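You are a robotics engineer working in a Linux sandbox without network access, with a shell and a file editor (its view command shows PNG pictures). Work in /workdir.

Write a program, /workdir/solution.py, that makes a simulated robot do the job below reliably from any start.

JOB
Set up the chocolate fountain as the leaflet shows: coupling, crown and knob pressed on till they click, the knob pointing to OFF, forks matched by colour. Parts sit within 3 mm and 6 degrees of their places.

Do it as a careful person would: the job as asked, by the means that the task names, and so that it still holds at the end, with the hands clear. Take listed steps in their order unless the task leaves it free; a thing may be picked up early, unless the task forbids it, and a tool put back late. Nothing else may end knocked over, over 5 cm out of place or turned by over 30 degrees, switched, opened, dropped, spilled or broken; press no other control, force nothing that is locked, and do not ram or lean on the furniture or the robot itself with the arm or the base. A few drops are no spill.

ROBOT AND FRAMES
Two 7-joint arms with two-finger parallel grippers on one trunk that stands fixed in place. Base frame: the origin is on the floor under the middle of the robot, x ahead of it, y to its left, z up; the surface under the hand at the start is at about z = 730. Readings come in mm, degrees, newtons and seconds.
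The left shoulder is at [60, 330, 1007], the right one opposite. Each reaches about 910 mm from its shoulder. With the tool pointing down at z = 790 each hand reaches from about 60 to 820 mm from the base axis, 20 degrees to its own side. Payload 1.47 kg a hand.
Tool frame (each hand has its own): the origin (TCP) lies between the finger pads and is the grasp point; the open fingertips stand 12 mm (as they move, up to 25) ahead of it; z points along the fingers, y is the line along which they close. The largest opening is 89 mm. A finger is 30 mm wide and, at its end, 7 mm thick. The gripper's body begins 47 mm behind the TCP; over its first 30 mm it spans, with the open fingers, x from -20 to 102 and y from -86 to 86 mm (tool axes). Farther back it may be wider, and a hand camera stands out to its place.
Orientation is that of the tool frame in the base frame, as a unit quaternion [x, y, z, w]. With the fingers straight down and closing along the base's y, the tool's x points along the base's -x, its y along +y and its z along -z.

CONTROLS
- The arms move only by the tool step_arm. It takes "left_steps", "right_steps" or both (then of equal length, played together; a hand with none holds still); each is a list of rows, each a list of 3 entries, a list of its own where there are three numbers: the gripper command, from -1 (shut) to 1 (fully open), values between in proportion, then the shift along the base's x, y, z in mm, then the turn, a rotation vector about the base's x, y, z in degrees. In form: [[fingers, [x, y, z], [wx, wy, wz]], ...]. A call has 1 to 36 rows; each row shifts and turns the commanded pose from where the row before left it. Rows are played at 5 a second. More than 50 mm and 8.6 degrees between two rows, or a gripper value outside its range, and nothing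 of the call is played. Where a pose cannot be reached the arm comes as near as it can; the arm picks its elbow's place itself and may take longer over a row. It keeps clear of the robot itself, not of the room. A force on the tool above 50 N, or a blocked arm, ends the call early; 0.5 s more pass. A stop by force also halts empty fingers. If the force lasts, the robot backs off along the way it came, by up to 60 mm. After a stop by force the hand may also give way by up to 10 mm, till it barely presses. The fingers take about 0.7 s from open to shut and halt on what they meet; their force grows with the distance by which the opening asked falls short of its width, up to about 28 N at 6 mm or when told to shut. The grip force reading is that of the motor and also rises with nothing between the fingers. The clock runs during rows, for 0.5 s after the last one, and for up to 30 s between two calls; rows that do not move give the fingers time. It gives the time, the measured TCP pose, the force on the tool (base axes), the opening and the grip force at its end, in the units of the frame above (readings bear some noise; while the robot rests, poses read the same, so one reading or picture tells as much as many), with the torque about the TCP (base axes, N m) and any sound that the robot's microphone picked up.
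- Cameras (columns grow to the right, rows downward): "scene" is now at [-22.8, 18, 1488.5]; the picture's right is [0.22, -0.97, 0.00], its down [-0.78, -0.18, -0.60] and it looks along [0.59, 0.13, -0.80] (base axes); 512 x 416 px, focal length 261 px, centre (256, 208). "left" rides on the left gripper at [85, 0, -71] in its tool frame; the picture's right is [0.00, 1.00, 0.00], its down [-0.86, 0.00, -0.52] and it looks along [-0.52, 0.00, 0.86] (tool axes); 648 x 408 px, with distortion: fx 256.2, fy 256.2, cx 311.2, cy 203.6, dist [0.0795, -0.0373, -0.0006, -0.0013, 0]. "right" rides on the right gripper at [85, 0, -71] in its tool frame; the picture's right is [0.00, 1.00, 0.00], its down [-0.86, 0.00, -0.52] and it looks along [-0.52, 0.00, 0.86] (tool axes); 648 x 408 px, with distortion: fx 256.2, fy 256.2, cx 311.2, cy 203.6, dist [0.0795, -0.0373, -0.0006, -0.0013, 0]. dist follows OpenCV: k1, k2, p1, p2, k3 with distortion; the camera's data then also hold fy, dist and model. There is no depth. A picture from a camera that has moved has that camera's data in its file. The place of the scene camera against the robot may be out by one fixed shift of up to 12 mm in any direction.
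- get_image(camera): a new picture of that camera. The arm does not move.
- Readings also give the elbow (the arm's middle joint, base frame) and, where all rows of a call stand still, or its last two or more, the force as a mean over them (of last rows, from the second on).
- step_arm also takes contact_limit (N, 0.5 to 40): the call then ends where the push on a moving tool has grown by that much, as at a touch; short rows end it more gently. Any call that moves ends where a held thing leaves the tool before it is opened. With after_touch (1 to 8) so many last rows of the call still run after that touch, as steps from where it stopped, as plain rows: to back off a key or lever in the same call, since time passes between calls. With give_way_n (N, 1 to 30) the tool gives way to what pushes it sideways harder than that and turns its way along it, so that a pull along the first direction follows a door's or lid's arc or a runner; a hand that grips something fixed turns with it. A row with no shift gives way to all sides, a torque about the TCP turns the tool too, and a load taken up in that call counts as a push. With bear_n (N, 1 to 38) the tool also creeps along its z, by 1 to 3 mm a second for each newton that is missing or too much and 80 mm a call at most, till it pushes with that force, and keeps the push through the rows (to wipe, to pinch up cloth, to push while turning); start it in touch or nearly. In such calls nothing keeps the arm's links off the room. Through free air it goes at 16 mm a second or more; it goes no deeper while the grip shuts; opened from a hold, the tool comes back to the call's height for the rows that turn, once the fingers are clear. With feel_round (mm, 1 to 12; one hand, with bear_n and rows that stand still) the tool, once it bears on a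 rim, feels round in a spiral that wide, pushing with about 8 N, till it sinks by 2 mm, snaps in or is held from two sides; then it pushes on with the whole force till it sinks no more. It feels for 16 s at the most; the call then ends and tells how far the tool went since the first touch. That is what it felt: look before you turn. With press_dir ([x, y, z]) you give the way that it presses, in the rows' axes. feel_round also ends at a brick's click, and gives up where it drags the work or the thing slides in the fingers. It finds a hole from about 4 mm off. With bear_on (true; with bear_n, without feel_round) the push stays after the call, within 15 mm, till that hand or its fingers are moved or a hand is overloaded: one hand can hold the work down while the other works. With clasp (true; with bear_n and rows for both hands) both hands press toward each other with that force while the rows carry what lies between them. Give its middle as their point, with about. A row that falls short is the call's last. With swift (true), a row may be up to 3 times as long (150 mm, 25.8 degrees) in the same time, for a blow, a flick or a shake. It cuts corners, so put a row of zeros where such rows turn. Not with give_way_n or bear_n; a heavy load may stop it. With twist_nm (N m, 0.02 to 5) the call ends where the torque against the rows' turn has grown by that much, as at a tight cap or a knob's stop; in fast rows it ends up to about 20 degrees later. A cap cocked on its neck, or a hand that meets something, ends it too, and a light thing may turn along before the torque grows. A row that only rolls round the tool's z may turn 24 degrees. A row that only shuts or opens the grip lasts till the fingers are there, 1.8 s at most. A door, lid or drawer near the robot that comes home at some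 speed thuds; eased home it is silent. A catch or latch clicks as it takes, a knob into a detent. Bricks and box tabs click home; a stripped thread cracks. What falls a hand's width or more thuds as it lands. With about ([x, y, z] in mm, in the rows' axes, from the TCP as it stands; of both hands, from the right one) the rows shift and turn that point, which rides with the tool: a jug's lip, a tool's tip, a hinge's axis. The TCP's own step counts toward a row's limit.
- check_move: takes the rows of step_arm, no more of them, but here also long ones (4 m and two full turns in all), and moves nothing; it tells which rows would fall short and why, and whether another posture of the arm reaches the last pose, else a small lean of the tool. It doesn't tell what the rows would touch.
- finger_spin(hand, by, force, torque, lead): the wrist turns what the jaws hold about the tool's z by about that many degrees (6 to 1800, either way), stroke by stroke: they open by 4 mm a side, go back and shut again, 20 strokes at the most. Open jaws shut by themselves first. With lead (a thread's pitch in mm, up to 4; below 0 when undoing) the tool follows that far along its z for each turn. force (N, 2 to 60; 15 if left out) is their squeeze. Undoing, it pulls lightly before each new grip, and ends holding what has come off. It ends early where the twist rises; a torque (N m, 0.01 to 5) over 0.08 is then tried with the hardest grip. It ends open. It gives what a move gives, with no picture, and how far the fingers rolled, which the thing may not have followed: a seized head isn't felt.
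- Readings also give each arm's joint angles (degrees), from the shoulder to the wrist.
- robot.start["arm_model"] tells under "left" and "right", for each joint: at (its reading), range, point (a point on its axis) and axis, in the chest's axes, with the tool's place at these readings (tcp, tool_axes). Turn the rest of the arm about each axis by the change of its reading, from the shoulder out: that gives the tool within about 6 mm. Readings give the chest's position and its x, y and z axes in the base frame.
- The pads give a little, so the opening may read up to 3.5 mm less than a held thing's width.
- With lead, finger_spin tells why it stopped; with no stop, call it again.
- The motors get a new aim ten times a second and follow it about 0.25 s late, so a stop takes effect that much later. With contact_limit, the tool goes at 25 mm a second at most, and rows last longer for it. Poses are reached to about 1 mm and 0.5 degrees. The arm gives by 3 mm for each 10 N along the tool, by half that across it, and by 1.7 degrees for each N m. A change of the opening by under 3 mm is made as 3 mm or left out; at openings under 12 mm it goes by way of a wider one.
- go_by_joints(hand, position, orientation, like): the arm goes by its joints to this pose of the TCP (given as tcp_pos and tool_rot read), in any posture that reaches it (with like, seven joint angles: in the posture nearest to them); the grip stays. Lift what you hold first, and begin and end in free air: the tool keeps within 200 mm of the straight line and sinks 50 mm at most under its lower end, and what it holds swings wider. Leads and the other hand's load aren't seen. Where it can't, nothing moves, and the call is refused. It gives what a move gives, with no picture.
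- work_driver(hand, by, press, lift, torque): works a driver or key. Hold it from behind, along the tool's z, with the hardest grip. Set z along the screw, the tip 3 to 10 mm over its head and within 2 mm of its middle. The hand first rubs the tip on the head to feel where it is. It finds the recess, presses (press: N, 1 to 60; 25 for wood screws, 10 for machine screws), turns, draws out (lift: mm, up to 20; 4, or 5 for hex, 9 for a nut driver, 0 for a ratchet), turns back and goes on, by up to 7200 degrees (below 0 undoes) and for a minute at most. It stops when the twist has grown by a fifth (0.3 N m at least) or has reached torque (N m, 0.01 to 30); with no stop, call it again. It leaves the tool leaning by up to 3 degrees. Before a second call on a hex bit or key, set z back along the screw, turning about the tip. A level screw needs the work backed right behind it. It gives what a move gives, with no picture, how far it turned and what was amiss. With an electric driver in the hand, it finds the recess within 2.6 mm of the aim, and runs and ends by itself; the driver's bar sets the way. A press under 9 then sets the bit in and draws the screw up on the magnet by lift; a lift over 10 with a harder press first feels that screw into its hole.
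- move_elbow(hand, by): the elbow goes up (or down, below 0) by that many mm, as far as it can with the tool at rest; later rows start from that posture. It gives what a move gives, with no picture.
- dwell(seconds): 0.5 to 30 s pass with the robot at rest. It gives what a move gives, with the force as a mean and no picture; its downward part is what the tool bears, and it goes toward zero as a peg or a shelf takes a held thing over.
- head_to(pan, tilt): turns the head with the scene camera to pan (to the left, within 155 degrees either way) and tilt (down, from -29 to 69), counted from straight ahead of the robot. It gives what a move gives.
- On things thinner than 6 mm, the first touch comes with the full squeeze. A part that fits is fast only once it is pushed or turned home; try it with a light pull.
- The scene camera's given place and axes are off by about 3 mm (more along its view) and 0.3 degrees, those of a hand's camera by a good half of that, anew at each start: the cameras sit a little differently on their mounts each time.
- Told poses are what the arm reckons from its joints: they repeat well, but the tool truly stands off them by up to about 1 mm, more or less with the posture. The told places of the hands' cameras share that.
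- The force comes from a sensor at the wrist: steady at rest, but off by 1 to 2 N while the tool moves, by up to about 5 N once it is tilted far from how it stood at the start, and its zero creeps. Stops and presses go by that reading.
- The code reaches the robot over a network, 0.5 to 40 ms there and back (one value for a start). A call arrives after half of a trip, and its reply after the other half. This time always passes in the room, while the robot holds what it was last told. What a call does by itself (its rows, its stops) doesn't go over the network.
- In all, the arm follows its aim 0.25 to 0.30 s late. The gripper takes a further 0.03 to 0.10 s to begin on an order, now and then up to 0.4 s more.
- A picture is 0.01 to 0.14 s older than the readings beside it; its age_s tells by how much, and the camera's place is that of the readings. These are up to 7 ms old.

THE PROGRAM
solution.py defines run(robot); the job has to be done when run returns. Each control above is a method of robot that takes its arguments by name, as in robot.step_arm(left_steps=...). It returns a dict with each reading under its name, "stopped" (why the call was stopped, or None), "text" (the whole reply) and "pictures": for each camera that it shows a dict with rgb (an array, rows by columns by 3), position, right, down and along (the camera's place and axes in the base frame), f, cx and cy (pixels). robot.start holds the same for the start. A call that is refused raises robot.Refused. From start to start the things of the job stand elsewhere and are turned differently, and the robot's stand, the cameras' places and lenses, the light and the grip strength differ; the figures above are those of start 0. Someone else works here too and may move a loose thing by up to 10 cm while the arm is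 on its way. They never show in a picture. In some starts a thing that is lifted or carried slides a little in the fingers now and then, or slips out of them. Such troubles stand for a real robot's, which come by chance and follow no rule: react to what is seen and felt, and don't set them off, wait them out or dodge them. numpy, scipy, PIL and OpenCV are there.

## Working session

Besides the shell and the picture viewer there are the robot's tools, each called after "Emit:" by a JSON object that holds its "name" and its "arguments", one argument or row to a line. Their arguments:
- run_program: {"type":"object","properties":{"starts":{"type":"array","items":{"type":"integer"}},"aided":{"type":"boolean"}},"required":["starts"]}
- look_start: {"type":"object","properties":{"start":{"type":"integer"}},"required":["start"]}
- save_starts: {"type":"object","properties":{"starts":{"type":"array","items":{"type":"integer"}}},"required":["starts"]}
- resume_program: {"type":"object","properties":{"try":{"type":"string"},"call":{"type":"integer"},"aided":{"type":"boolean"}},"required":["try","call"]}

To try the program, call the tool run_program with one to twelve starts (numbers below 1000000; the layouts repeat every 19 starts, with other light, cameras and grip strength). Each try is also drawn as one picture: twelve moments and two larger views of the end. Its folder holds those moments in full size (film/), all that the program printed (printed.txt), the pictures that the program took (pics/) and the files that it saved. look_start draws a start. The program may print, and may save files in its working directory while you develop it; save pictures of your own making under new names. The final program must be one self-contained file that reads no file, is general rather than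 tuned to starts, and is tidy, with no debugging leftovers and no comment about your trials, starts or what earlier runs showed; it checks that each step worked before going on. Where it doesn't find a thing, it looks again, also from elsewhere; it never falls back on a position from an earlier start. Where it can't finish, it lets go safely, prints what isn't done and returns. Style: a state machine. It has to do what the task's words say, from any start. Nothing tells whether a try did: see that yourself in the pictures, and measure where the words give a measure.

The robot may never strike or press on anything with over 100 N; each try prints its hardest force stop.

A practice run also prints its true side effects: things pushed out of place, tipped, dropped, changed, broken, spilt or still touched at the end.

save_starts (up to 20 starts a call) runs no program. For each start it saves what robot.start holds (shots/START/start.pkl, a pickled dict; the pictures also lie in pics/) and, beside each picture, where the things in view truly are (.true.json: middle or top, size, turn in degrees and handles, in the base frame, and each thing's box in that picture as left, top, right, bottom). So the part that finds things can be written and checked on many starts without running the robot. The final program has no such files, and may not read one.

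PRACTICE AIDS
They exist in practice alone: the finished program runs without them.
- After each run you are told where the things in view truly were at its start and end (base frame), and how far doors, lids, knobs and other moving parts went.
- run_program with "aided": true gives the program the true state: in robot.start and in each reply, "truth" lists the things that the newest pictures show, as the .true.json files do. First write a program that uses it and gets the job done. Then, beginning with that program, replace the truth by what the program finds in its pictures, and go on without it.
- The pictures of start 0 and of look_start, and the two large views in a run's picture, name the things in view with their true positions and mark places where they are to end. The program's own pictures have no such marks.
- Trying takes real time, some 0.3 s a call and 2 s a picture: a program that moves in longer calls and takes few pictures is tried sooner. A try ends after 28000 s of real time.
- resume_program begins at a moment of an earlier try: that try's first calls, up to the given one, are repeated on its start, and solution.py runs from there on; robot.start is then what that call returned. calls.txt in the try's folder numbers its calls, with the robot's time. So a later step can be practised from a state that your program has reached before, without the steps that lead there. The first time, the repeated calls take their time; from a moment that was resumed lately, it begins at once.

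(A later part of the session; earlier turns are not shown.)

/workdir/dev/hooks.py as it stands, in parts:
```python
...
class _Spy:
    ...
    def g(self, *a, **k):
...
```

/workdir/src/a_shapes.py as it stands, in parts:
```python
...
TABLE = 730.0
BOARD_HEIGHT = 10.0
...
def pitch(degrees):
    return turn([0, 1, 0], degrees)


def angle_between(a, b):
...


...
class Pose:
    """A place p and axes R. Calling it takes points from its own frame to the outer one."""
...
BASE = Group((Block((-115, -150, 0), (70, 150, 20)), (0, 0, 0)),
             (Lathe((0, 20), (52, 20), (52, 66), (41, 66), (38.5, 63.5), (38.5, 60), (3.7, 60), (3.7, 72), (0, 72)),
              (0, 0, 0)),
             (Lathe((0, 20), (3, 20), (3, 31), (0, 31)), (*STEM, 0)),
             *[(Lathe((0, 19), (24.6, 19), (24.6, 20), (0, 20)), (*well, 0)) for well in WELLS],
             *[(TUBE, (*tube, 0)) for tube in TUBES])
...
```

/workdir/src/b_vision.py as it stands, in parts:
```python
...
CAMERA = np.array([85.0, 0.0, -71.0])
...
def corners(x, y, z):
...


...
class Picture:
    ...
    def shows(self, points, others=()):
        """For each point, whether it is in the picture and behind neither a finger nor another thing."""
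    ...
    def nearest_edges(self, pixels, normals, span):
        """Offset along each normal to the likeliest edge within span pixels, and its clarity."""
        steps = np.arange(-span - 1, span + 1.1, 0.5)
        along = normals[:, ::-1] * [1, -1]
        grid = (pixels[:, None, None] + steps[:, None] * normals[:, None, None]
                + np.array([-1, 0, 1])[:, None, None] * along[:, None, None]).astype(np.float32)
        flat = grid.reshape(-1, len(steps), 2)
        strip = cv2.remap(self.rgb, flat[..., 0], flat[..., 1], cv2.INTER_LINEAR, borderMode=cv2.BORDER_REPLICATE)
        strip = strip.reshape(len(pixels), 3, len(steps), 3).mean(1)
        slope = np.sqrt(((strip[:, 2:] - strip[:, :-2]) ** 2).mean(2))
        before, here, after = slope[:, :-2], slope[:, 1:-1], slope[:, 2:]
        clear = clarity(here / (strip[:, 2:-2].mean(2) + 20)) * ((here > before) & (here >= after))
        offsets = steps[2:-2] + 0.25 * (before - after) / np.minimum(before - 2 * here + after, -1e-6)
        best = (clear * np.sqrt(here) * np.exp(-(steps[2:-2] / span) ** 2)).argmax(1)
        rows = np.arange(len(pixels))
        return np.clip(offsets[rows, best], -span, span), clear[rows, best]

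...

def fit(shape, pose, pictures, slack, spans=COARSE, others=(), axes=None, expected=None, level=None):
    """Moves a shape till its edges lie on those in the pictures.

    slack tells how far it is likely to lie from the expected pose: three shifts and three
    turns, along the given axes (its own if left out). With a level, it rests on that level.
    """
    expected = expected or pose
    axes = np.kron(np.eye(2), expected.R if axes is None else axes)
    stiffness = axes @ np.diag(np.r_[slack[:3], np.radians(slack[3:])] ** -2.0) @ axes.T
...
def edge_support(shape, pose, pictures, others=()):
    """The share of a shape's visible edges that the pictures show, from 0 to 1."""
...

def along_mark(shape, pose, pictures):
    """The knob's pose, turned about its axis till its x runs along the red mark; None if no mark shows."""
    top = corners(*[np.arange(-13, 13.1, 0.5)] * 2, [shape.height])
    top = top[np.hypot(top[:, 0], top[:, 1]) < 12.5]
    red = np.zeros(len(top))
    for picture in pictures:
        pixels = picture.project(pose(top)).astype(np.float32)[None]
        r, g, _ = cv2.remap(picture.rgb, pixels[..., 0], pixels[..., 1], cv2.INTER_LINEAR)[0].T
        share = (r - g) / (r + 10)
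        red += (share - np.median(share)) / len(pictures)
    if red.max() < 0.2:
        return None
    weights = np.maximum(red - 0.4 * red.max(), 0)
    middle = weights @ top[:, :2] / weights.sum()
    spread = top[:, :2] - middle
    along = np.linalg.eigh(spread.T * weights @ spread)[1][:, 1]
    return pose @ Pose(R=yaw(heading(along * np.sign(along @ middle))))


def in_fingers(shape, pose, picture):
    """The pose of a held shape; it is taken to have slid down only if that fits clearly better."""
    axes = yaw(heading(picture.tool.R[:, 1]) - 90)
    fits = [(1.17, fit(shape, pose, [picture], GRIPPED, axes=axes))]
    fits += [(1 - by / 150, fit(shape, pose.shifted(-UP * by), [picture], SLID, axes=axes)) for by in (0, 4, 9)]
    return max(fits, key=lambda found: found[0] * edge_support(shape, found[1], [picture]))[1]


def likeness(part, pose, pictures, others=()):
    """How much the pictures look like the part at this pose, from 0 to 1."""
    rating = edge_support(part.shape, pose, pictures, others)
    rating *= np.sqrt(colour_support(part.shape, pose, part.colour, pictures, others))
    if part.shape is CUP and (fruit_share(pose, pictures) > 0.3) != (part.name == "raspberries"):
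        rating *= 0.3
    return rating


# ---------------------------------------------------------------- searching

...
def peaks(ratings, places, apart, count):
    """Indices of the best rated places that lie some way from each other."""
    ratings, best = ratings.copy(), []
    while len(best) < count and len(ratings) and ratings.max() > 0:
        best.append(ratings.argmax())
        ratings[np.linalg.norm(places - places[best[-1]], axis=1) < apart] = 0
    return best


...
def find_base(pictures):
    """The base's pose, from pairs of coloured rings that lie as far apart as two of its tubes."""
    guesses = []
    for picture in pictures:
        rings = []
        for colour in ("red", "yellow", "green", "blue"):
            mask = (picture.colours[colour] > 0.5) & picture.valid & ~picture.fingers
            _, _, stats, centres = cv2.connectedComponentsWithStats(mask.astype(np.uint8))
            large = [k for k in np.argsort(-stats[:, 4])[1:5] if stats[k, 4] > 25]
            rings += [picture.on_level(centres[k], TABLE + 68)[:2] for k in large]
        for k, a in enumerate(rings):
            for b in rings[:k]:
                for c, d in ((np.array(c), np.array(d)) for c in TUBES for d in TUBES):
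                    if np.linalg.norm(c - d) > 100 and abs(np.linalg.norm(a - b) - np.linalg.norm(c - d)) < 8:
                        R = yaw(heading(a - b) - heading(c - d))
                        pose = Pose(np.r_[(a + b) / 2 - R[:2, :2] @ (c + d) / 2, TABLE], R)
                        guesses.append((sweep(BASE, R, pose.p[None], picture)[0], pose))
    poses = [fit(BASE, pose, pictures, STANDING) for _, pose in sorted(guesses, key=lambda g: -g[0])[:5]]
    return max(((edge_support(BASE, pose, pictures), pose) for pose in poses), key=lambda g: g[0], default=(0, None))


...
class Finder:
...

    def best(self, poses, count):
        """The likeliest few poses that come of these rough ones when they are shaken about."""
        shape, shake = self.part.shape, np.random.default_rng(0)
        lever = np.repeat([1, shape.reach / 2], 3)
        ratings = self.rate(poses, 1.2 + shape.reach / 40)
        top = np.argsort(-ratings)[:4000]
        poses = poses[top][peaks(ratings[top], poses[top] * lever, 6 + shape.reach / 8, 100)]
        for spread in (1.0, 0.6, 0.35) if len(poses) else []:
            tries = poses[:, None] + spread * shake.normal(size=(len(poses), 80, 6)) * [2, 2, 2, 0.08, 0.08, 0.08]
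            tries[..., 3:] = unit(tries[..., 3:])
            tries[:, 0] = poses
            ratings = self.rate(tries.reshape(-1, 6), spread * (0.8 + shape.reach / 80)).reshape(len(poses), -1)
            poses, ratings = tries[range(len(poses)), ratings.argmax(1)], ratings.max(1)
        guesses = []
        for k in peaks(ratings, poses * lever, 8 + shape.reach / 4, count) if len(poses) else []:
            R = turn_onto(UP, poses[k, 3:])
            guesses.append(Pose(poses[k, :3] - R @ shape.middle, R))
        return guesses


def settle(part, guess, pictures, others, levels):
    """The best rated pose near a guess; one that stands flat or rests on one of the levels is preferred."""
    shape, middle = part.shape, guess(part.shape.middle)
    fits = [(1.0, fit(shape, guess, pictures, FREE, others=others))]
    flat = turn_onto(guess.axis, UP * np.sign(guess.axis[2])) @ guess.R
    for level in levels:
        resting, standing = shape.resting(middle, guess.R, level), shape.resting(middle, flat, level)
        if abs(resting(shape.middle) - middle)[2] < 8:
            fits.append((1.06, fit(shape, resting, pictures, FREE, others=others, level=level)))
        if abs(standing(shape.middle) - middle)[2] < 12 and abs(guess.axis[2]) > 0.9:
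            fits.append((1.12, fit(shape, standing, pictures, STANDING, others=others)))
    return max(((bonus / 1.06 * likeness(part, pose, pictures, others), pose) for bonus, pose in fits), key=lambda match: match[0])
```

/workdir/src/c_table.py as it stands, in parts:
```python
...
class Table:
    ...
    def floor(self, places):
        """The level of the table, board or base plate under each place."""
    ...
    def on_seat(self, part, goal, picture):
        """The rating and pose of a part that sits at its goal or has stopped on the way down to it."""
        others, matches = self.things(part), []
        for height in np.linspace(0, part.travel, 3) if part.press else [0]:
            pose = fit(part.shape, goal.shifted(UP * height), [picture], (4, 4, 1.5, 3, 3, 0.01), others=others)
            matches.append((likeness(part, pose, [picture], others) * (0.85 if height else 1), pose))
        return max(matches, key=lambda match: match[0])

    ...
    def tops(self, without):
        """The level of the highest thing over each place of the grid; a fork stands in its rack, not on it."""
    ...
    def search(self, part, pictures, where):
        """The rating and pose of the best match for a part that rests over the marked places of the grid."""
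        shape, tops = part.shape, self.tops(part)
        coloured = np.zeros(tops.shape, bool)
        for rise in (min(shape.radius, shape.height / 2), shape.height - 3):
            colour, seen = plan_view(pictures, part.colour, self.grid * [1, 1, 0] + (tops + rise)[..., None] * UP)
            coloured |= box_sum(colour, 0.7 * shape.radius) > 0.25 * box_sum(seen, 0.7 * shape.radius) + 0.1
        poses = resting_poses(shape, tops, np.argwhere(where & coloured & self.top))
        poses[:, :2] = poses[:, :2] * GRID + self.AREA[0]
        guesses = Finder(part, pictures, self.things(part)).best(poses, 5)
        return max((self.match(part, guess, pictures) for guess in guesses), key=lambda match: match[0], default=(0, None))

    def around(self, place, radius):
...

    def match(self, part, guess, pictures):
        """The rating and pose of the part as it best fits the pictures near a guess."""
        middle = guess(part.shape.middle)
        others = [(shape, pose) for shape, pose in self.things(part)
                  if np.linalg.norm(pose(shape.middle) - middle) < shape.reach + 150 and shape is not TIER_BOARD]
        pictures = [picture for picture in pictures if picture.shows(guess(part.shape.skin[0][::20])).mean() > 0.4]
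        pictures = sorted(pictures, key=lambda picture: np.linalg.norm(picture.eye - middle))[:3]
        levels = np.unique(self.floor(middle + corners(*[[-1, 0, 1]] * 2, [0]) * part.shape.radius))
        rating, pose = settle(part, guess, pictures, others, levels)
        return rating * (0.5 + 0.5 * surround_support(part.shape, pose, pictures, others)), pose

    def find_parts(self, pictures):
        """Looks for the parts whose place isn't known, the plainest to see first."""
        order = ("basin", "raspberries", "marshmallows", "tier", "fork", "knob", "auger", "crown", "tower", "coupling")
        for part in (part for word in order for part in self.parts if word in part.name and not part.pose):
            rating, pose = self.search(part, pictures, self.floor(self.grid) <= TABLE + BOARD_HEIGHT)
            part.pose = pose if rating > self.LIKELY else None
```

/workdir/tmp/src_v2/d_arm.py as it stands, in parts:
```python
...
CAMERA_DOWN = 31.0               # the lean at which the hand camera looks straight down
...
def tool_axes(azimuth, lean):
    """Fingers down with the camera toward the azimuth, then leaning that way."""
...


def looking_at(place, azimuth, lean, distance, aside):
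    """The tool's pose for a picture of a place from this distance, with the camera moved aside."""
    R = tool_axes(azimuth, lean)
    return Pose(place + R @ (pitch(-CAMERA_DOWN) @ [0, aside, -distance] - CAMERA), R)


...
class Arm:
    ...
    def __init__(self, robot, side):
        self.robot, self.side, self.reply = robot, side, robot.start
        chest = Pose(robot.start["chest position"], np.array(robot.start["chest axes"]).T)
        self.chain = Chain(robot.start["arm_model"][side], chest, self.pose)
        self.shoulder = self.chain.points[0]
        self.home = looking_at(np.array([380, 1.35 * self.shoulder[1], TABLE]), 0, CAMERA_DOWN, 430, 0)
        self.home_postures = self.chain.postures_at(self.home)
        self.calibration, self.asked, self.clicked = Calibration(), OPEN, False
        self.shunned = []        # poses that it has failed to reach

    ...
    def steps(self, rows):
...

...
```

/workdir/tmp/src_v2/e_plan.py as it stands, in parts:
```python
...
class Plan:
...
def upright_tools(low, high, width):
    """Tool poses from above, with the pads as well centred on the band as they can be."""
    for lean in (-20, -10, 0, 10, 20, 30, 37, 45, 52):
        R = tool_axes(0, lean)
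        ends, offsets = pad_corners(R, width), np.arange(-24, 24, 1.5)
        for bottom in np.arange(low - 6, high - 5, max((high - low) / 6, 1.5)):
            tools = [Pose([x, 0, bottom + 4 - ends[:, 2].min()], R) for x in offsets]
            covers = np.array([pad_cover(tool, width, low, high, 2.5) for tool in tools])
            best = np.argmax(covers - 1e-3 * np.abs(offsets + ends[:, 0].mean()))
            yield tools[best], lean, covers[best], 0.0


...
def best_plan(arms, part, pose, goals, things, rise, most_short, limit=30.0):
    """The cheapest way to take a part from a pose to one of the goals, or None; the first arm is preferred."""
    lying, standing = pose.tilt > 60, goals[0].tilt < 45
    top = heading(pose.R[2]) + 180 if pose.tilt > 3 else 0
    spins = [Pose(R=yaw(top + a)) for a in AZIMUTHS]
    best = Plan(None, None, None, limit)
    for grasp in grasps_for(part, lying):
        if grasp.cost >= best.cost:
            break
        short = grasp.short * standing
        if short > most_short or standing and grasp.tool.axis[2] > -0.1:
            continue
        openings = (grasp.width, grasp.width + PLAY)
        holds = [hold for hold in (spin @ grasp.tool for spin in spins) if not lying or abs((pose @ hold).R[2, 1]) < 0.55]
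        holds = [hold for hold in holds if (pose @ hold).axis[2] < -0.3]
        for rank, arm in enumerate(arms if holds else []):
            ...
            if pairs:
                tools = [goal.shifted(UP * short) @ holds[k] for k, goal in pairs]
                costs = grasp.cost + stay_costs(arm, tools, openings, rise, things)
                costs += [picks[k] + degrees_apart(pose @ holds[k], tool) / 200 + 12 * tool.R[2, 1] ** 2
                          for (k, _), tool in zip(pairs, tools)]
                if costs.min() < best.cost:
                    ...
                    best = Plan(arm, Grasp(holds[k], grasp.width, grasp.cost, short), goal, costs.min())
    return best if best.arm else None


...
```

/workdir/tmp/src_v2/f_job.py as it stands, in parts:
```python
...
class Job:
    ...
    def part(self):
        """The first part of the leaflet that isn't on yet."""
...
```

```bash
cd /workdir; for s in 3 4 5 6 7 13; do echo "start $s"; grep -o "base\[[^]]*\] [-0-9.]* err\[[^]]*\]" runs/013_start$s/log.txt | awk '{gsub(/[\[\]]/," "); printf "%s,%s,%s@%s(%s,%s) ", $2,$3,$4,$5,$7,$8} END{print ""}'; done; cat runs/013_start14/log.txt | cut -c1-220 | head -70
```

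```text
start 3
598.7,57.7,731.2@-3.8(0.3,0.2) 598.9,57.6,730.6@-3.7(0.5,0.1) 598.9,57.7,730.7@-3.7(0.5,0.1) 599.7,56.,730.9@-3.8(1.3,-1.4) 599.9,56.,731.@-3.7(1.4,-1.5) 599.1,57.7,730.3@-3.6(0.7,0.1) 599.1,57.4,730.1@-3.5(0.6,-0.2) 598.7,56.5,730.3@-3.7(0.3,-1.) 599.,56.6,730.4@-3.7(0.5,-0.9) 599.1,57.7,730.8@-3.7(0.6,0.1) 598.6,57.5,730.9@-3.5(0.2,-0.1) 598.9,57.2,731.4@-3.8(0.5,-0.3) 599.1,57.5,731.5@-3.8(0.7,0.) 599.2,57.7,731.@-3.7(0.7,0.1) 598.7,57.3,730.8@-3.6(0.3,-0.3) 598.2,56.8,730.@-3.7(-0.2,-0.7) 598.5,57.3,730.@-3.7(0.,-0.3) 598.8,56.9,729.8@-3.7(0.3,-0.7) 598.4,56.9,730.1@-3.8(0.,-0.6) 598.8,58.5,729.5@-3.6(0.4,0.9) 599.2,58.,730.3@-3.8(0.8,0.5) 600.1,55.7,730.3@-3.9(1.6,-1.8) 600.1,56.4,730.7@-3.8(1.7,-1.1) 600.2,56.6,730.8@-3.7(1.8,-0.9) 600.,56.4,731.1@-3.8(1.6,-1.1) 600.3,56.6,730.8@-3.8(1.8,-0.9) 599.,57.8,730.6@-3.7(0.6,0.3) 599.1,57.7,730.4@-3.8(0.6,0.2) 599.4,57.8,730.1@-3.7(1.,0.2) 599.5,57.6,730.3@-3.7(1.1,0.1) 599.3,57.7,731.2@-3.7(0.9,0.1) 598.6,57.5,731.2@-3.5(0.2,-0.1) 599.2,57.7,730.8@-3.6(0.7,0.1) 599.1,57.7,731.1@-3.6(0.7,0.1) 
start 4
485.8,160.8,730.@3.6(1.4,1.4) 485.6,158.8,730.1@3.1(1.1,-0.5) 485.3,158.7,730.1@3.1(0.8,-0.5) 485.3,159.1,731.7@2.9(0.8,-0.) 485.4,159.3,731.8@3.0(0.9,0.1) 484.9,160.6,729.8@3.1(0.4,1.3) 484.3,160.5,729.8@3.0(-0.1,1.3) 485.2,159.7,729.9@3.1(0.7,0.5) 484.8,159.8,730.1@3.1(0.4,0.5) 485.5,160.1,730.4@3.1(1.1,0.8) 485.5,160.,730.4@3.2(1.,0.8) 484.7,159.9,729.8@2.8(0.2,0.8) 485.7,160.3,729.@3.0(1.3,1.1) 485.5,159.6,730.1@3.0(1.1,0.4) 485.4,159.7,729.9@3.1(0.9,0.5) 485.1,160.,730.1@3.0(0.6,0.8) 485.2,160.1,730.1@3.2(0.8,0.9) 485.,159.9,730.1@3.1(0.5,0.6) 485.1,160.1,730.4@3.1(0.7,0.9) 485.1,160.2,730.3@3.1(0.6,1.) 485.3,160.1,730.1@3.1(0.8,0.8) 485.4,160.,730.1@3.1(0.9,0.8) 484.6,158.9,730.@3.3(0.1,-0.5) 484.7,158.9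,730.2@3.3(0.2,-0.5) 483.6,158.7,730.2@3.9(-0.9,-0.9) 485.7,160.6,729.6@3.1(1.3,1.4) 485.5,160.6,729.8@3.0(1.1,1.3) 484.7,160.6,730.@3.0(0.3,1.4) 484.4,160.7,730.1@3.0(-0.,1.5) 484.8,160.6,730.1@3.0(0.3,1.3) 484.3,160.7,730.1@3.0(-0.2,1.5) 484.9,161.,730.1@3.0(0.5,1.8) 485.1,160.6,730.3@3.1(0.6,1.4) 484.7,160.1,730.@3.1(0.3,0.8) 484.6,160.2,729.9@3.2(0.2,0.9) 484.2,160.3,729.8@3.0(-0.3,1.1) 484.3,160.5,730.1@3.0(-0.2,1.2) 
start 5
667.1,53.9,730.3@-1.1(-0.4,0.3) 667.1,52.9,730.5@-1.3(-0.3,-0.6) 667.3,52.8,730.3@-1.3(-0.2,-0.7) 666.8,53.1,729.7@-1.2(-0.7,-0.4) 666.3,53.2,729.8@-1.2(-1.2,-0.3) 666.6,52.7,730.3@-1.3(-0.9,-0.8) 667.3,52.6,730.2@-1.3(-0.2,-0.9) 667.9,53.6,730.2@-0.9(0.4,-0.1) 668.4,53.1,730.1@-1.0(0.9,-0.5) 668.4,53.7,730.3@-0.9(1.,0.1) 668.6,53.8,730.3@-0.9(1.1,0.2) 668.,53.1,730.5@-0.8(0.5,-0.6) 668.2,53.,730.5@-1.0(0.7,-0.6) 667.5,53.4,730.@-1.1(-0.,-0.2) 667.2,53.3,730.4@-1.1(-0.3,-0.3) 668.2,54.3,730.1@-1.0(0.7,0.7) 668.2,54.,729.9@-0.9(0.8,0.4) 667.9,54.,730.3@-0.9(0.4,0.3) 668.4,53.7,730.1@-0.9(1.,0.1) 667.5,52.9,731.@-1.1(0.,-0.6) 667.5,53.,730.8@-1.2(-0.,-0.6) 666.7,53.2,730.5@-1.2(-0.8,-0.3) 667.1,53.1,730.3@-1.3(-0.3,-0.4) 666.3,53.1,730.4@-1.2(-1.1,-0.4) 666.1,52.9,730.4@-1.2(-1.3,-0.7) 666.4,53.3,730.4@-1.2(-1.1,-0.2) 667.,53.6,730.3@-1.2(-0.5,0.1) 666.7,52.9,730.7@-1.1(-0.8,-0.6) 666.6,53.3,730.7@-1.0(-0.9,-0.4) 666.6,52.9,730.7@-1.1(-0.9,-0.6) 666.8,52.9,730.5@-1.1(-0.6,-0.7) 
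start 6
593.7,63.4,729.8@-0.7(-0.8,0.7) 594.3,63.1,729.9@-0.2(-0.2,0.2) 594.3,63.3,729.8@-0.3(-0.1,0.4) 594.5,62.8,730.8@-0.3(-0.,-0.1) 594.2,63.3,730.9@-0.2(-0.3,0.4) 594.8,63.,729.9@-0.3(0.3,0.1) 594.5,62.4,729.9@-0.2(0.,-0.5) 593.4,62.7,731.1@-0.1(-1.1,-0.2) 594.,63.,731.@-0.2(-0.5,0.1) 592.7,63.1,731.1@-0.1(-1.8,0.2) 593.,63.4,731.@-0.1(-1.4,0.4) 593.,63.6,731.1@-0.2(-1.4,0.6) 594.1,62.5,731.@-0.4(-0.4,-0.3) 594.4,62.8,731.@-0.2(-0.1,-0.1) 594.5,62.5,730.5@-0.2(-0.,-0.4) 595.,62.5,729.9@-0.3(0.5,-0.4) 594.8,62.9,730.4@-0.2(0.3,0.) 594.5,62.9,730.7@-0.1(0.,-0.1) 594.5,62.7,730.5@-0.3(0.1,-0.2) 594.5,62.8,730.8@-0.2(0.1,-0.1) 595.,62.8,730.3@-0.2(0.6,-0.1) 595.1,62.6,730.5@-0.2(0.7,-0.4) 593.8,63.2,730.1@-0.2(-0.6,0.3) 593.7,63.2,730.7@-0.1(-0.8,0.3) 594.1,63.7,730.5@-0.2(-0.4,0.7) 593.9,63.7,730.7@-0.2(-0.6,0.8) 594.,63.4,730.5@-0.2(-0.5,0.5) 593.8,62.6,730.4@-0.3(-0.7,-0.3) 594.1,62.9,730.1@-0.4(-0.4,0.) 593.9,62.8,730.3@-0.3(-0.5,-0.1) 593.8,62.8,730.5@-0.3(-0.7,-0.1) 594.5,62.4,730.3@-0.2(0.,-0.5) 594.5,62.2,730.1@-0.1(0.1,-0.8) 594.8,63.,730.2@-0.2(0.4,0.1) 594.8,62.4,730.2@-0.2(0.4,-0.5) 595.,62.5,730.2@-0.2(0.6,-0.5) 594.8,62.4,730.2@-0.3(0.3,-0.5) 
start 7
580.7,68.9,730.2@4.3(0.3,0.2) 579.7,68.8,730.3@4.4(-0.7,0.) 580.2,68.6,730.1@4.3(-0.3,-0.1) 579.4,69.,730.7@4.2(-1.,0.3) 579.4,68.9,730.5@4.1(-1.1,0.3) 580.6,68.7,730.@4.4(0.2,-0.1) 580.7,68.7,730.7@4.4(0.2,-0.) 580.7,68.8,730.8@4.1(0.2,0.2) 580.4,68.9,731.@4.0(-0.,0.3) 580.5,69.1,730.8@4.2(0.1,0.4) 580.1,69.5,730.9@4.1(-0.3,0.9) 580.,69.2,731.1@4.3(-0.4,0.5) 579.7,69.3,731.@4.4(-0.7,0.6) 580.1,69.5,730.7@4.1(-0.3,0.8) 579.7,69.2,730.8@4.1(-0.7,0.5) 580.4,68.7,730.9@4.4(0.,-0.) 580.1,68.8,730.6@4.4(-0.3,0.1) 580.4,68.9,730.9@4.1(0.,0.3) 580.1,69.,730.9@4.0(-0.3,0.4) 580.1,68.6,730.4@4.0(-0.3,0.) 580.2,68.2,730.3@4.0(-0.2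,-0.4) 579.8,69.,730.1@4.4(-0.6,0.3) 580.,68.6,730.7@4.3(-0.4,-0.1) 580.,68.6,729.8@4.2(-0.4,-0.1) 579.8,68.5,730.1@4.3(-0.6,-0.1) 580.3,68.3,730.5@4.4(-0.1,-0.4) 580.,69.,730.8@4.3(-0.4,0.3) 580.3,68.8,730.8@4.4(-0.1,0.1) 579.9,68.6,730.8@4.4(-0.5,-0.2) 580.2,68.5,730.9@4.4(-0.2,-0.2) 580.2,68.7,730.9@4.4(-0.2,-0.) 580.4,68.7,730.4@4.4(-0.,0.) 580.2,68.6,730.9@4.4(-0.2,-0.2) 
start 13
593.2,72.4,730.2@-3.2(-0.3,0.6) 592.5,72.6,729.7@-3.1(-1.,0.9) 592.7,72.8,729.5@-3.1(-0.8,1.) 592.7,72.6,729.5@-3.1(-0.8,0.8) 591.9,72.7,730.8@-3.3(-1.5,1.) 592.3,72.4,730.6@-3.3(-1.1,0.7) 592.8,71.4,729.6@-3.2(-0.6,-0.4) 592.7,71.,729.3@-3.2(-0.8,-0.8) 592.6,73.6,730.1@-3.2(-0.8,1.9) 592.6,73.4,730.2@-3.2(-0.9,1.6) 593.,73.7,730.4@-3.2(-0.5,1.9) 592.8,73.8,730.3@-3.3(-0.7,2.) 592.3,74.,730.5@-3.2(-1.2,2.3) 592.6,73.5,730.7@-3.2(-0.9,1.7) 592.9,73.6,730.5@-3.2(-0.5,1.9) 593.2,73.5,730.2@-3.3(-0.2,1.8) 593.2,73.9,730.4@-3.2(-0.2,2.2) 592.5,73.6,730.2@-3.3(-0.9,1.9) 593.,73.8,730.2@-3.2(-0.4,2.) 592.9,73.6,730.5@-3.2(-0.5,1.9) 593.,71.7,730.3@-3.2(-0.4,-0.1) 593.2,71.7,729.7@-3.1(-0.2,-0.1) 593.5,72.,729.6@-3.1(0.,0.2) 593.2,72.,730.5@-3.3(-0.3,0.2) 592.8,72.2,729.9@-3.4(-0.7,0.5) 592.9,72.,730.@-3.3(-0.5,0.3) 593.1,72.,730.1@-3.3(-0.3,0.3) 593.5,71.7,730.2@-3.2(0.1,-0.) 592.8,71.7,730.3@-3.2(-0.6,-0.1) 593.,71.3,730.1@-3.2(-0.4,-0.4) 592.9,71.8,729.7@-3.2(-0.5,0.) 593.4,71.8,730.@-3.2(-0.1,0.) 
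SURVEY knob [#0 p0 0s real 0s]
   base[665.8 207.7 731.3] 3.0 err[ 1.3 -0.5] [array([602.7, 528. ]), array([600.1, -96.2])] [Calibration(shift=array([ 0.9,  0.8, -2.1]), warmth=np.float32(0.64287996)), Calibration(shift=array([ 0. , -0.1, -0.2]), warm
   knob [425 -63 739] t0; coupling [461 -11 750] t90; basin [613 498 759] t0; auger [ 601 -190  796] t0; tower [ 821 -321  753] t96; large tier [686 -39 753] t0; middle tier [554 -29 753] t0; small tier [ 619 -270  743] 
FIND knob [#32 p12 40s real 329s]
   match knob 0.73
   [423.5 -63.7 738.9] t0.0 err[ 0.5  0.3 -0.1] tt0 plan right c2.2 lean30 az-0>93 short0.0
PICK knob [#36 p14 75s real 364s]
    check_move every row is in reach
   #41 81s step r {'contact_limit': 6} p[421.8 -64.7 763.5] F[-0.1  0.3 -0.2] o41.3 j[79, 20, -45, 141, -81, 4, 120] 
   [423.  -63.9 738.9] t0.2 err[ 0.   0.1 -0.1] tt0 open 28.7 held [-11.1   0.   22. ] [ 28.4  -0.1 -49.7]
CARRY knob [#43 p15 84s real 379s]
   aim held [-11.2  -0.2  21.8] [ 27.8  -0.1 -50.1] [574.7 163.4 791.3] t1.1 err[-0.3  0.4  0.3] tt1 base[664.2 208.6 730.3] 2.7 err[-0.2  0.5]
   aim held [-11.3  -0.4  21.8] [ 27.4  -0.2 -50.3] [570.7 203.6 781.5] t0.2 err[-0.3 -0.4 -0.5] tt1 base[664.2 208.4 729.9] 2.8 err[-0.2  0.3]
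SEAT knob [#49 p17 91s real 398s]
   #51 96s step r {'contact_limit': 4.0} p[572.1 203.5 785.1] F[0.  0.5 0.2] o28.7 j[11, 69, 50, 70, -32, 40, -42] ['stopped in row 14 (right hand): TOUCH']
   left 1.8
   #52 98s step r {'contact_limit': 14} p[572.3 203.5 785.1] F[-0.2 -0.3  1.1] o28.7 j[11, 69, 50, 70, -31, 40, -42] ['stopped in row 9 (right hand): TOUCH']
   #53 102s step r {'contact_limit': 22} p[571.8 203.4 783.4] F[0.2 0.7 0.1] o28.7 j[11, 69, 50, 70, -31, 40, -42] ['heard: snap', 'stopped in row 14 (right hand): TOUCH']
CHECK knob [#55 p17 104s real 419s]
   on_seat 0.63 off[0.2 0.  0.1] t0.7
   goal [571.7 204.6 759. ] t0.0 err[-0.3  0.6  0. ] tt0 clicked True State.FIND [([750.0, 768.0], -87.0)]
FIND coupling [#59 p18 108s real 425s]
   match coupling 0.53
   [459.4 -13.  751.3] t90.5 err[-0.6 -1.   1.3] tt90 plan left c11.2 lean80 az-53>-57 short4.5
PICK coupling [#67 p20 122s real 443s]
    check_move every row is in reach
   #74 139s step l {'contact_limit': 6} p[461.5 -14.2 770.4] F[ 0.2 -0.1  0.2] o32.9 j[49, 34, -8, 103, 3, 53, -14] 
   [460.2 -12.5 750.1] t90.0 err[ 0.2 -0.5  0.1] tt90 open 20.6 held [ 1.5 -0.  20.3] [56.4 -0.4 -9.8]
CARRY coupling [#76 p21 142s real 466s]
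   aim held [ 1.3  0.2 20.2] [ 56.1  -0.2 -11.8] [646.2 239.2 835.5] t2.0 err[-0.8 -0.8  0.5] tt0 base[664.1 207.7 730.7] 2.6 err[-0.4 -1.3]
   aim held [ 1.2  0.2 19.9] [ 55.9  -0.1 -12.8] [663.7 208.3 829.8] t0.8 err[-0.3 -0.7 -0.2] tt2 base[663.8 208.4 730.7] 2.7 err[-0.7 -0.7]
SEAT coupling [#82 p23 149s real 482s]
   #84 154s step l {'contact_limit': 12} p[653.8 224.5 812. ] F[-3.3 -0.4  9.6] o20.6 j[-10, 39, 1, 114, 106, 68, -154] 
   left 4.3
PRESS coupling [#87 p23 157s real 495s]
   #90 168s step l {'contact_limit': 14} p[666.7 207.8 846.8] F[-0.7  0.   2. ] o0.0 j[30, 38, -24, 87, 18, 58, -14] ['stopped in row 24 (left hand): TOUCH']
   #91 171s step l {'contact_limit': 22} p[667.3 207.7 842. ] F[-0.1 -0.3  0.4] o0.0 j[30, 38, -24, 88, 17, 57, -14] ['heard: snap', 'stopped in row 15 (left hand): TOUCH']
CHECK coupling [#92 p23 172s real 516s]
   on_seat 0.63 off[ 0.3  0.2 -0.1] t2.4
   goal [665.  207.6 803.9] t0.0 err[-0.  -1.4 -0.1] tt2 clicked True State.FIND [([790.0, 819.0], 123.0)]
FIND basin [#94 p24 174s real 519s]
   match basin 0.69
   [611.9 498.5 759.8] t0.0 err[-0.1 -0.5  0.8] tt0 plan left c2.2 lean10 az30>33 short0.0
PICK basin [#98 p26 179s real 529s]
    check_move every row is in reach
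   #103 186s step l {'contact_limit': 6} p[617.1 503.1 772. ] F[ 0.3 -0.2  0. ] o70.0 j[15, 37, -33, 110, 32, 31, -8] 
   [612.1 499.5 759.8] t0.2 err[0.1 0.5 0.8] tt0 open 58.1 held [-8.2 -0.  11. ] [ 10.1  -0.  -56.4]
CARRY basin [#105 p27 188s real 543s]
   #107 193s step l  p[590.5 231.6 858.1] F[ 0.2 -0.2  0.1] o0.0 j[56, 23, -46, 117, 14, 40, 35] ['stopped in row 12 (left hand): the held thing left the tool; the commanded pose is now the measured one']
>>> basin: stopped in row 12 (left hand): the held thing left the tool; the commanded pose is now the measured one
SEARCH basin [#108 p27 194s real 552s]
   None
SURVEY basin [#112 p29 198s real 564s]
>>> basin: it isn't in sight
SURVEY basin [#146 p41 240s real 664s]
>>> basin: it isn't in sight
SURVEY basin [#178 p53 308s real 778s]
>>> basin: it isn't in sight
SURVEY basin [#210 p65 376s real 895s]
>>> basin: it isn't in sight
SURVEY basin [#242 p77 444s real 1016s]
>>> basin: it isn't in sight
SURVEY basin [#274 p89 513s real 1131s]
>>> basin: it isn't in sight
SURVEY basin [#306 p101 581s real 1268s]
>>> basin: it isn't in sight
SURVEY basin [#338 p113 649s real 1395s]
>>> basin: it isn't in sight
>>> Not done: basin, auger, tower, large tier, middle tier, small tier, crown, raspberries, marshmallows, green fork, blue fork, yellow fork, red fork
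>>> END robot 716s real 1509s calls 370 pics 125
```

```bash
cd /workdir; cp -r src tmp/src_v3; python3 - <<'E'
import re
def sub(f,a,b):
    s=open(f).read(); assert s.count(a)==1,(f,a,s.count(a)); open(f,'w').write(s.replace(a,b))
V='src/b_vision.py'
sub(V,'''def along_mark(shape, pose, pictures):
    """The knob's pose, turned about its axis till its x runs along the red mark; None if no mark shows."""
    top = corners(*[np.arange(-13, 13.1, 0.5)] * 2, [shape.height])
    top = top[np.hypot(top[:, 0], top[:, 1]) < 12.5]
    red = np.zeros(len(top))
    for picture in pictures:
''','''def showing_top(pose, pictures):
    """Those pictures in which a part's top faces the camera."""
    return [picture for picture in pictures if angle_between(pose.axis, picture.eye - pose.p) < 72]


def along_mark(shape, pose, pictures):
    """The knob's pose, turned about its axis till its x runs along the red mark; None if no mark shows."""
    top = corners(*[np.arange(-13, 13.1, 0.5)] * 2, [shape.height])
    top = top[np.hypot(top[:, 0], top[:, 1]) < 12.5]
    red, pictures = np.zeros(len(top)), showing_top(pose, pictures)
    for picture in pictures:
''')
sub(V,'''        rating *= 0.3
    return rating
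''','''        rating *= 0.3
    if part.name == "knob" and not along_mark(part.shape, pose, pictures):
        rating *= 0.5 if showing_top(pose, pictures) else 0.85
    return rating * (0.85 if pose.tilt > 150 else 1)
''')
T='src/c_table.py'
sub(T,'''        pictures = sorted(pictures, key=lambda picture: np.linalg.norm(picture.eye - middle))[:3]''','''        pictures = sorted(pictures, key=lambda picture: np.linalg.norm(picture.eye - middle))[:4]''')
sub(T,'''            rating, pose = self.search(part, pictures, self.floor(self.grid) <= TABLE + BOARD_HEIGHT)
            part.pose = pose if rating > self.LIKELY else None
''','''            bare, untried = self.tops(part) <= TABLE + BOARD_HEIGHT, self.untried(part)
            rating, pose = self.search(part, pictures, untried & bare)
            if rating < self.SURE:
                rating, pose = best((rating, pose), self.search(part, pictures, untried & ~bare))
            part.pose = pose if rating > self.LIKELY else None
''')
sub(T,'''    def match(self, part, guess, pictures):''','''    def untried(self, part):
        """All places but those where the last close looks didn't show the part."""
        return ~np.any([~self.top, *(self.around(ghost, 20) for ghost in part.ghosts[-2:])], axis=0)

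    def match(self, part, guess, pictures):''')
sub(T,'''        return max((self.match(part, guess, pictures) for guess in guesses), key=lambda match: match[0], default=(0, None))''','''        return best(*(self.match(part, guess, pictures) for guess in guesses))''')
sub(T,'''        return max(matches, key=lambda match: match[0])''','''        return best(*matches)''')
sub(V,'''    return max(((bonus / 1.06 * likeness(part, pose, pictures, others), pose) for bonus, pose in fits), key=lambda match: match[0])''','''    return best(*((bonus / 1.06 * likeness(part, pose, pictures, others), pose) for bonus, pose in fits))''')
sub(V,'''    return max(((edge_support(BASE, pose, pictures), pose) for pose in poses), key=lambda g: g[0], default=(0, None))''','''    return best(*((edge_support(BASE, pose, pictures), pose) for pose in poses))''')
sub(V,'''    return max(fits, key=lambda found: found[0] * edge_support(shape, found[1], [picture]))[1]''','''    return best(*((bonus * edge_support(shape, found, [picture]), found) for bonus, found in fits))[1]''')
sub(V,'''def fit(shape, pose, pictures,''','''def best(*matches):
    """Of pairs of a rating and a pose, the best rated."""
    return max(matches, key=lambda match: match[0], default=(0, None))


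def fit(shape, pose, pictures,''')
sub(V,'''    ratings, best = ratings.copy(), []
    while len(best) < count and len(ratings) and ratings.max() > 0:
        best.append(ratings.argmax())
        ratings[np.linalg.norm(places - places[best[-1]], axis=1) < apart] = 0
    return best
''','''    ratings, found = ratings.copy(), []
    while len(found) < count and len(ratings) and ratings.max() > 0:
        found.append(ratings.argmax())
        ratings[np.linalg.norm(places - places[found[-1]], axis=1) < apart] = 0
    return found
''')
sub(V,'''        best = (clear * np.sqrt(here) * np.exp(-(steps[2:-2] / span) ** 2)).argmax(1)
        rows = np.arange(len(pixels))
        return np.clip(offsets[rows, best], -span, span), clear[rows, best]''','''        chosen = np.arange(len(pixels)), (clear * np.sqrt(here) * np.exp(-(steps[2:-2] / span) ** 2)).argmax(1)
        return np.clip(offsets[chosen], -span, span), clear[chosen]''')
sub(V,'''    def best(self, poses, count):''','''    def likeliest(self, poses, count):''')
sub(T,'''.best(poses, 5)''','''.likeliest(poses, 5)''')
E='src/e_plan.py'
s=open(E).read()
s=s.replace('''            best = np.argmax(covers - 1e-3 * np.abs(offsets + ends[:, 0].mean()))
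            yield tools[best], lean, covers[best], 0.0''','''            k = np.argmax(covers - 1e-3 * np.abs(offsets + ends[:, 0].mean()))
            yield tools[k], lean, covers[k], 0.0''')
s=s.replace('best = Plan(','found = Plan(').replace('best.cost','found.cost').replace('return best if best.arm else None','return found if found.arm else None')
open(E,'w').write(s)
A='src/d_arm.py'
sub(A,'''def looking_at(place, azimuth, lean, distance, aside):
    """The tool's pose for a picture of a place from this distance, with the camera moved aside."""
    R = tool_axes(azimuth, lean)
    return Pose(place + R @ (pitch(-CAMERA_DOWN) @ [0, aside, -distance] - CAMERA), R)''','''def looking_at(place, azimuth, lean, distance, offset=(0, 0)):
    """The tool's pose for a picture of a place from this distance, with the camera moved ahead and aside."""
    R = tool_axes(azimuth, lean)
    return Pose(place + R @ (pitch(-CAMERA_DOWN) @ [*offset, -distance] - CAMERA), R)''')
sub(A,"CAMERA_DOWN, 430, 0)","CAMERA_DOWN, 430)")
E
grep -n "best" src/*.py | cut -c1-150
```

```text
src/b_vision.py:202:def best(*matches):
src/b_vision.py:203:    """Of pairs of a rating and a pose, the best rated."""
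src/b_vision.py:322:    return best(*((bonus * edge_support(shape, found, [picture]), found) for bonus, found in fits))[1]
src/b_vision.py:358:    """Indices of the best rated places that lie some way from each other."""
src/b_vision.py:390:    return best(*((edge_support(BASE, pose, pictures), pose) for pose in poses))
src/b_vision.py:503:    """The best rated pose near a guess; one that stands flat or rests on one of the levels is preferred."""
src/b_vision.py:513:    return best(*((bonus / 1.06 * likeness(part, pose, pictures, others), pose) for bonus, pose in fits))
src/c_table.py:72:        return best(*matches)
src/c_table.py:105:        """The rating and pose of the best match for a part that rests over the marked places of the grid."""
src/c_table.py:114:        return best(*(self.match(part, guess, pictures) for guess in guesses))
src/c_table.py:124:        """The rating and pose of the part as it best fits the pictures near a guess."""
src/c_table.py:141:                rating, pose = best((rating, pose), self.search(part, pictures, untried & ~bare))
src/d_arm.py:296:        """The way from home along these waypoints, and what it costs in the best posture."""
src/e_plan.py:95:def best_plan(arms, part, pose, goals, things, rise, most_short, limit=30.0):
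src/e_plan.py:134:                second = best_plan(arms, part, rest, goals, things, part.travel + 40, part.most_short, 13)
src/e_plan.py:135:                first = second and best_plan(arms, part, part.pose, [rest @ Pose(R=yaw(a)) for a in AZIMUTHS], things, 60, 6)
src/f_job.py:115:            plan = best_plan(arms, part, part.pose, self.goals(), things, part.travel + 40, part.most_short)
```

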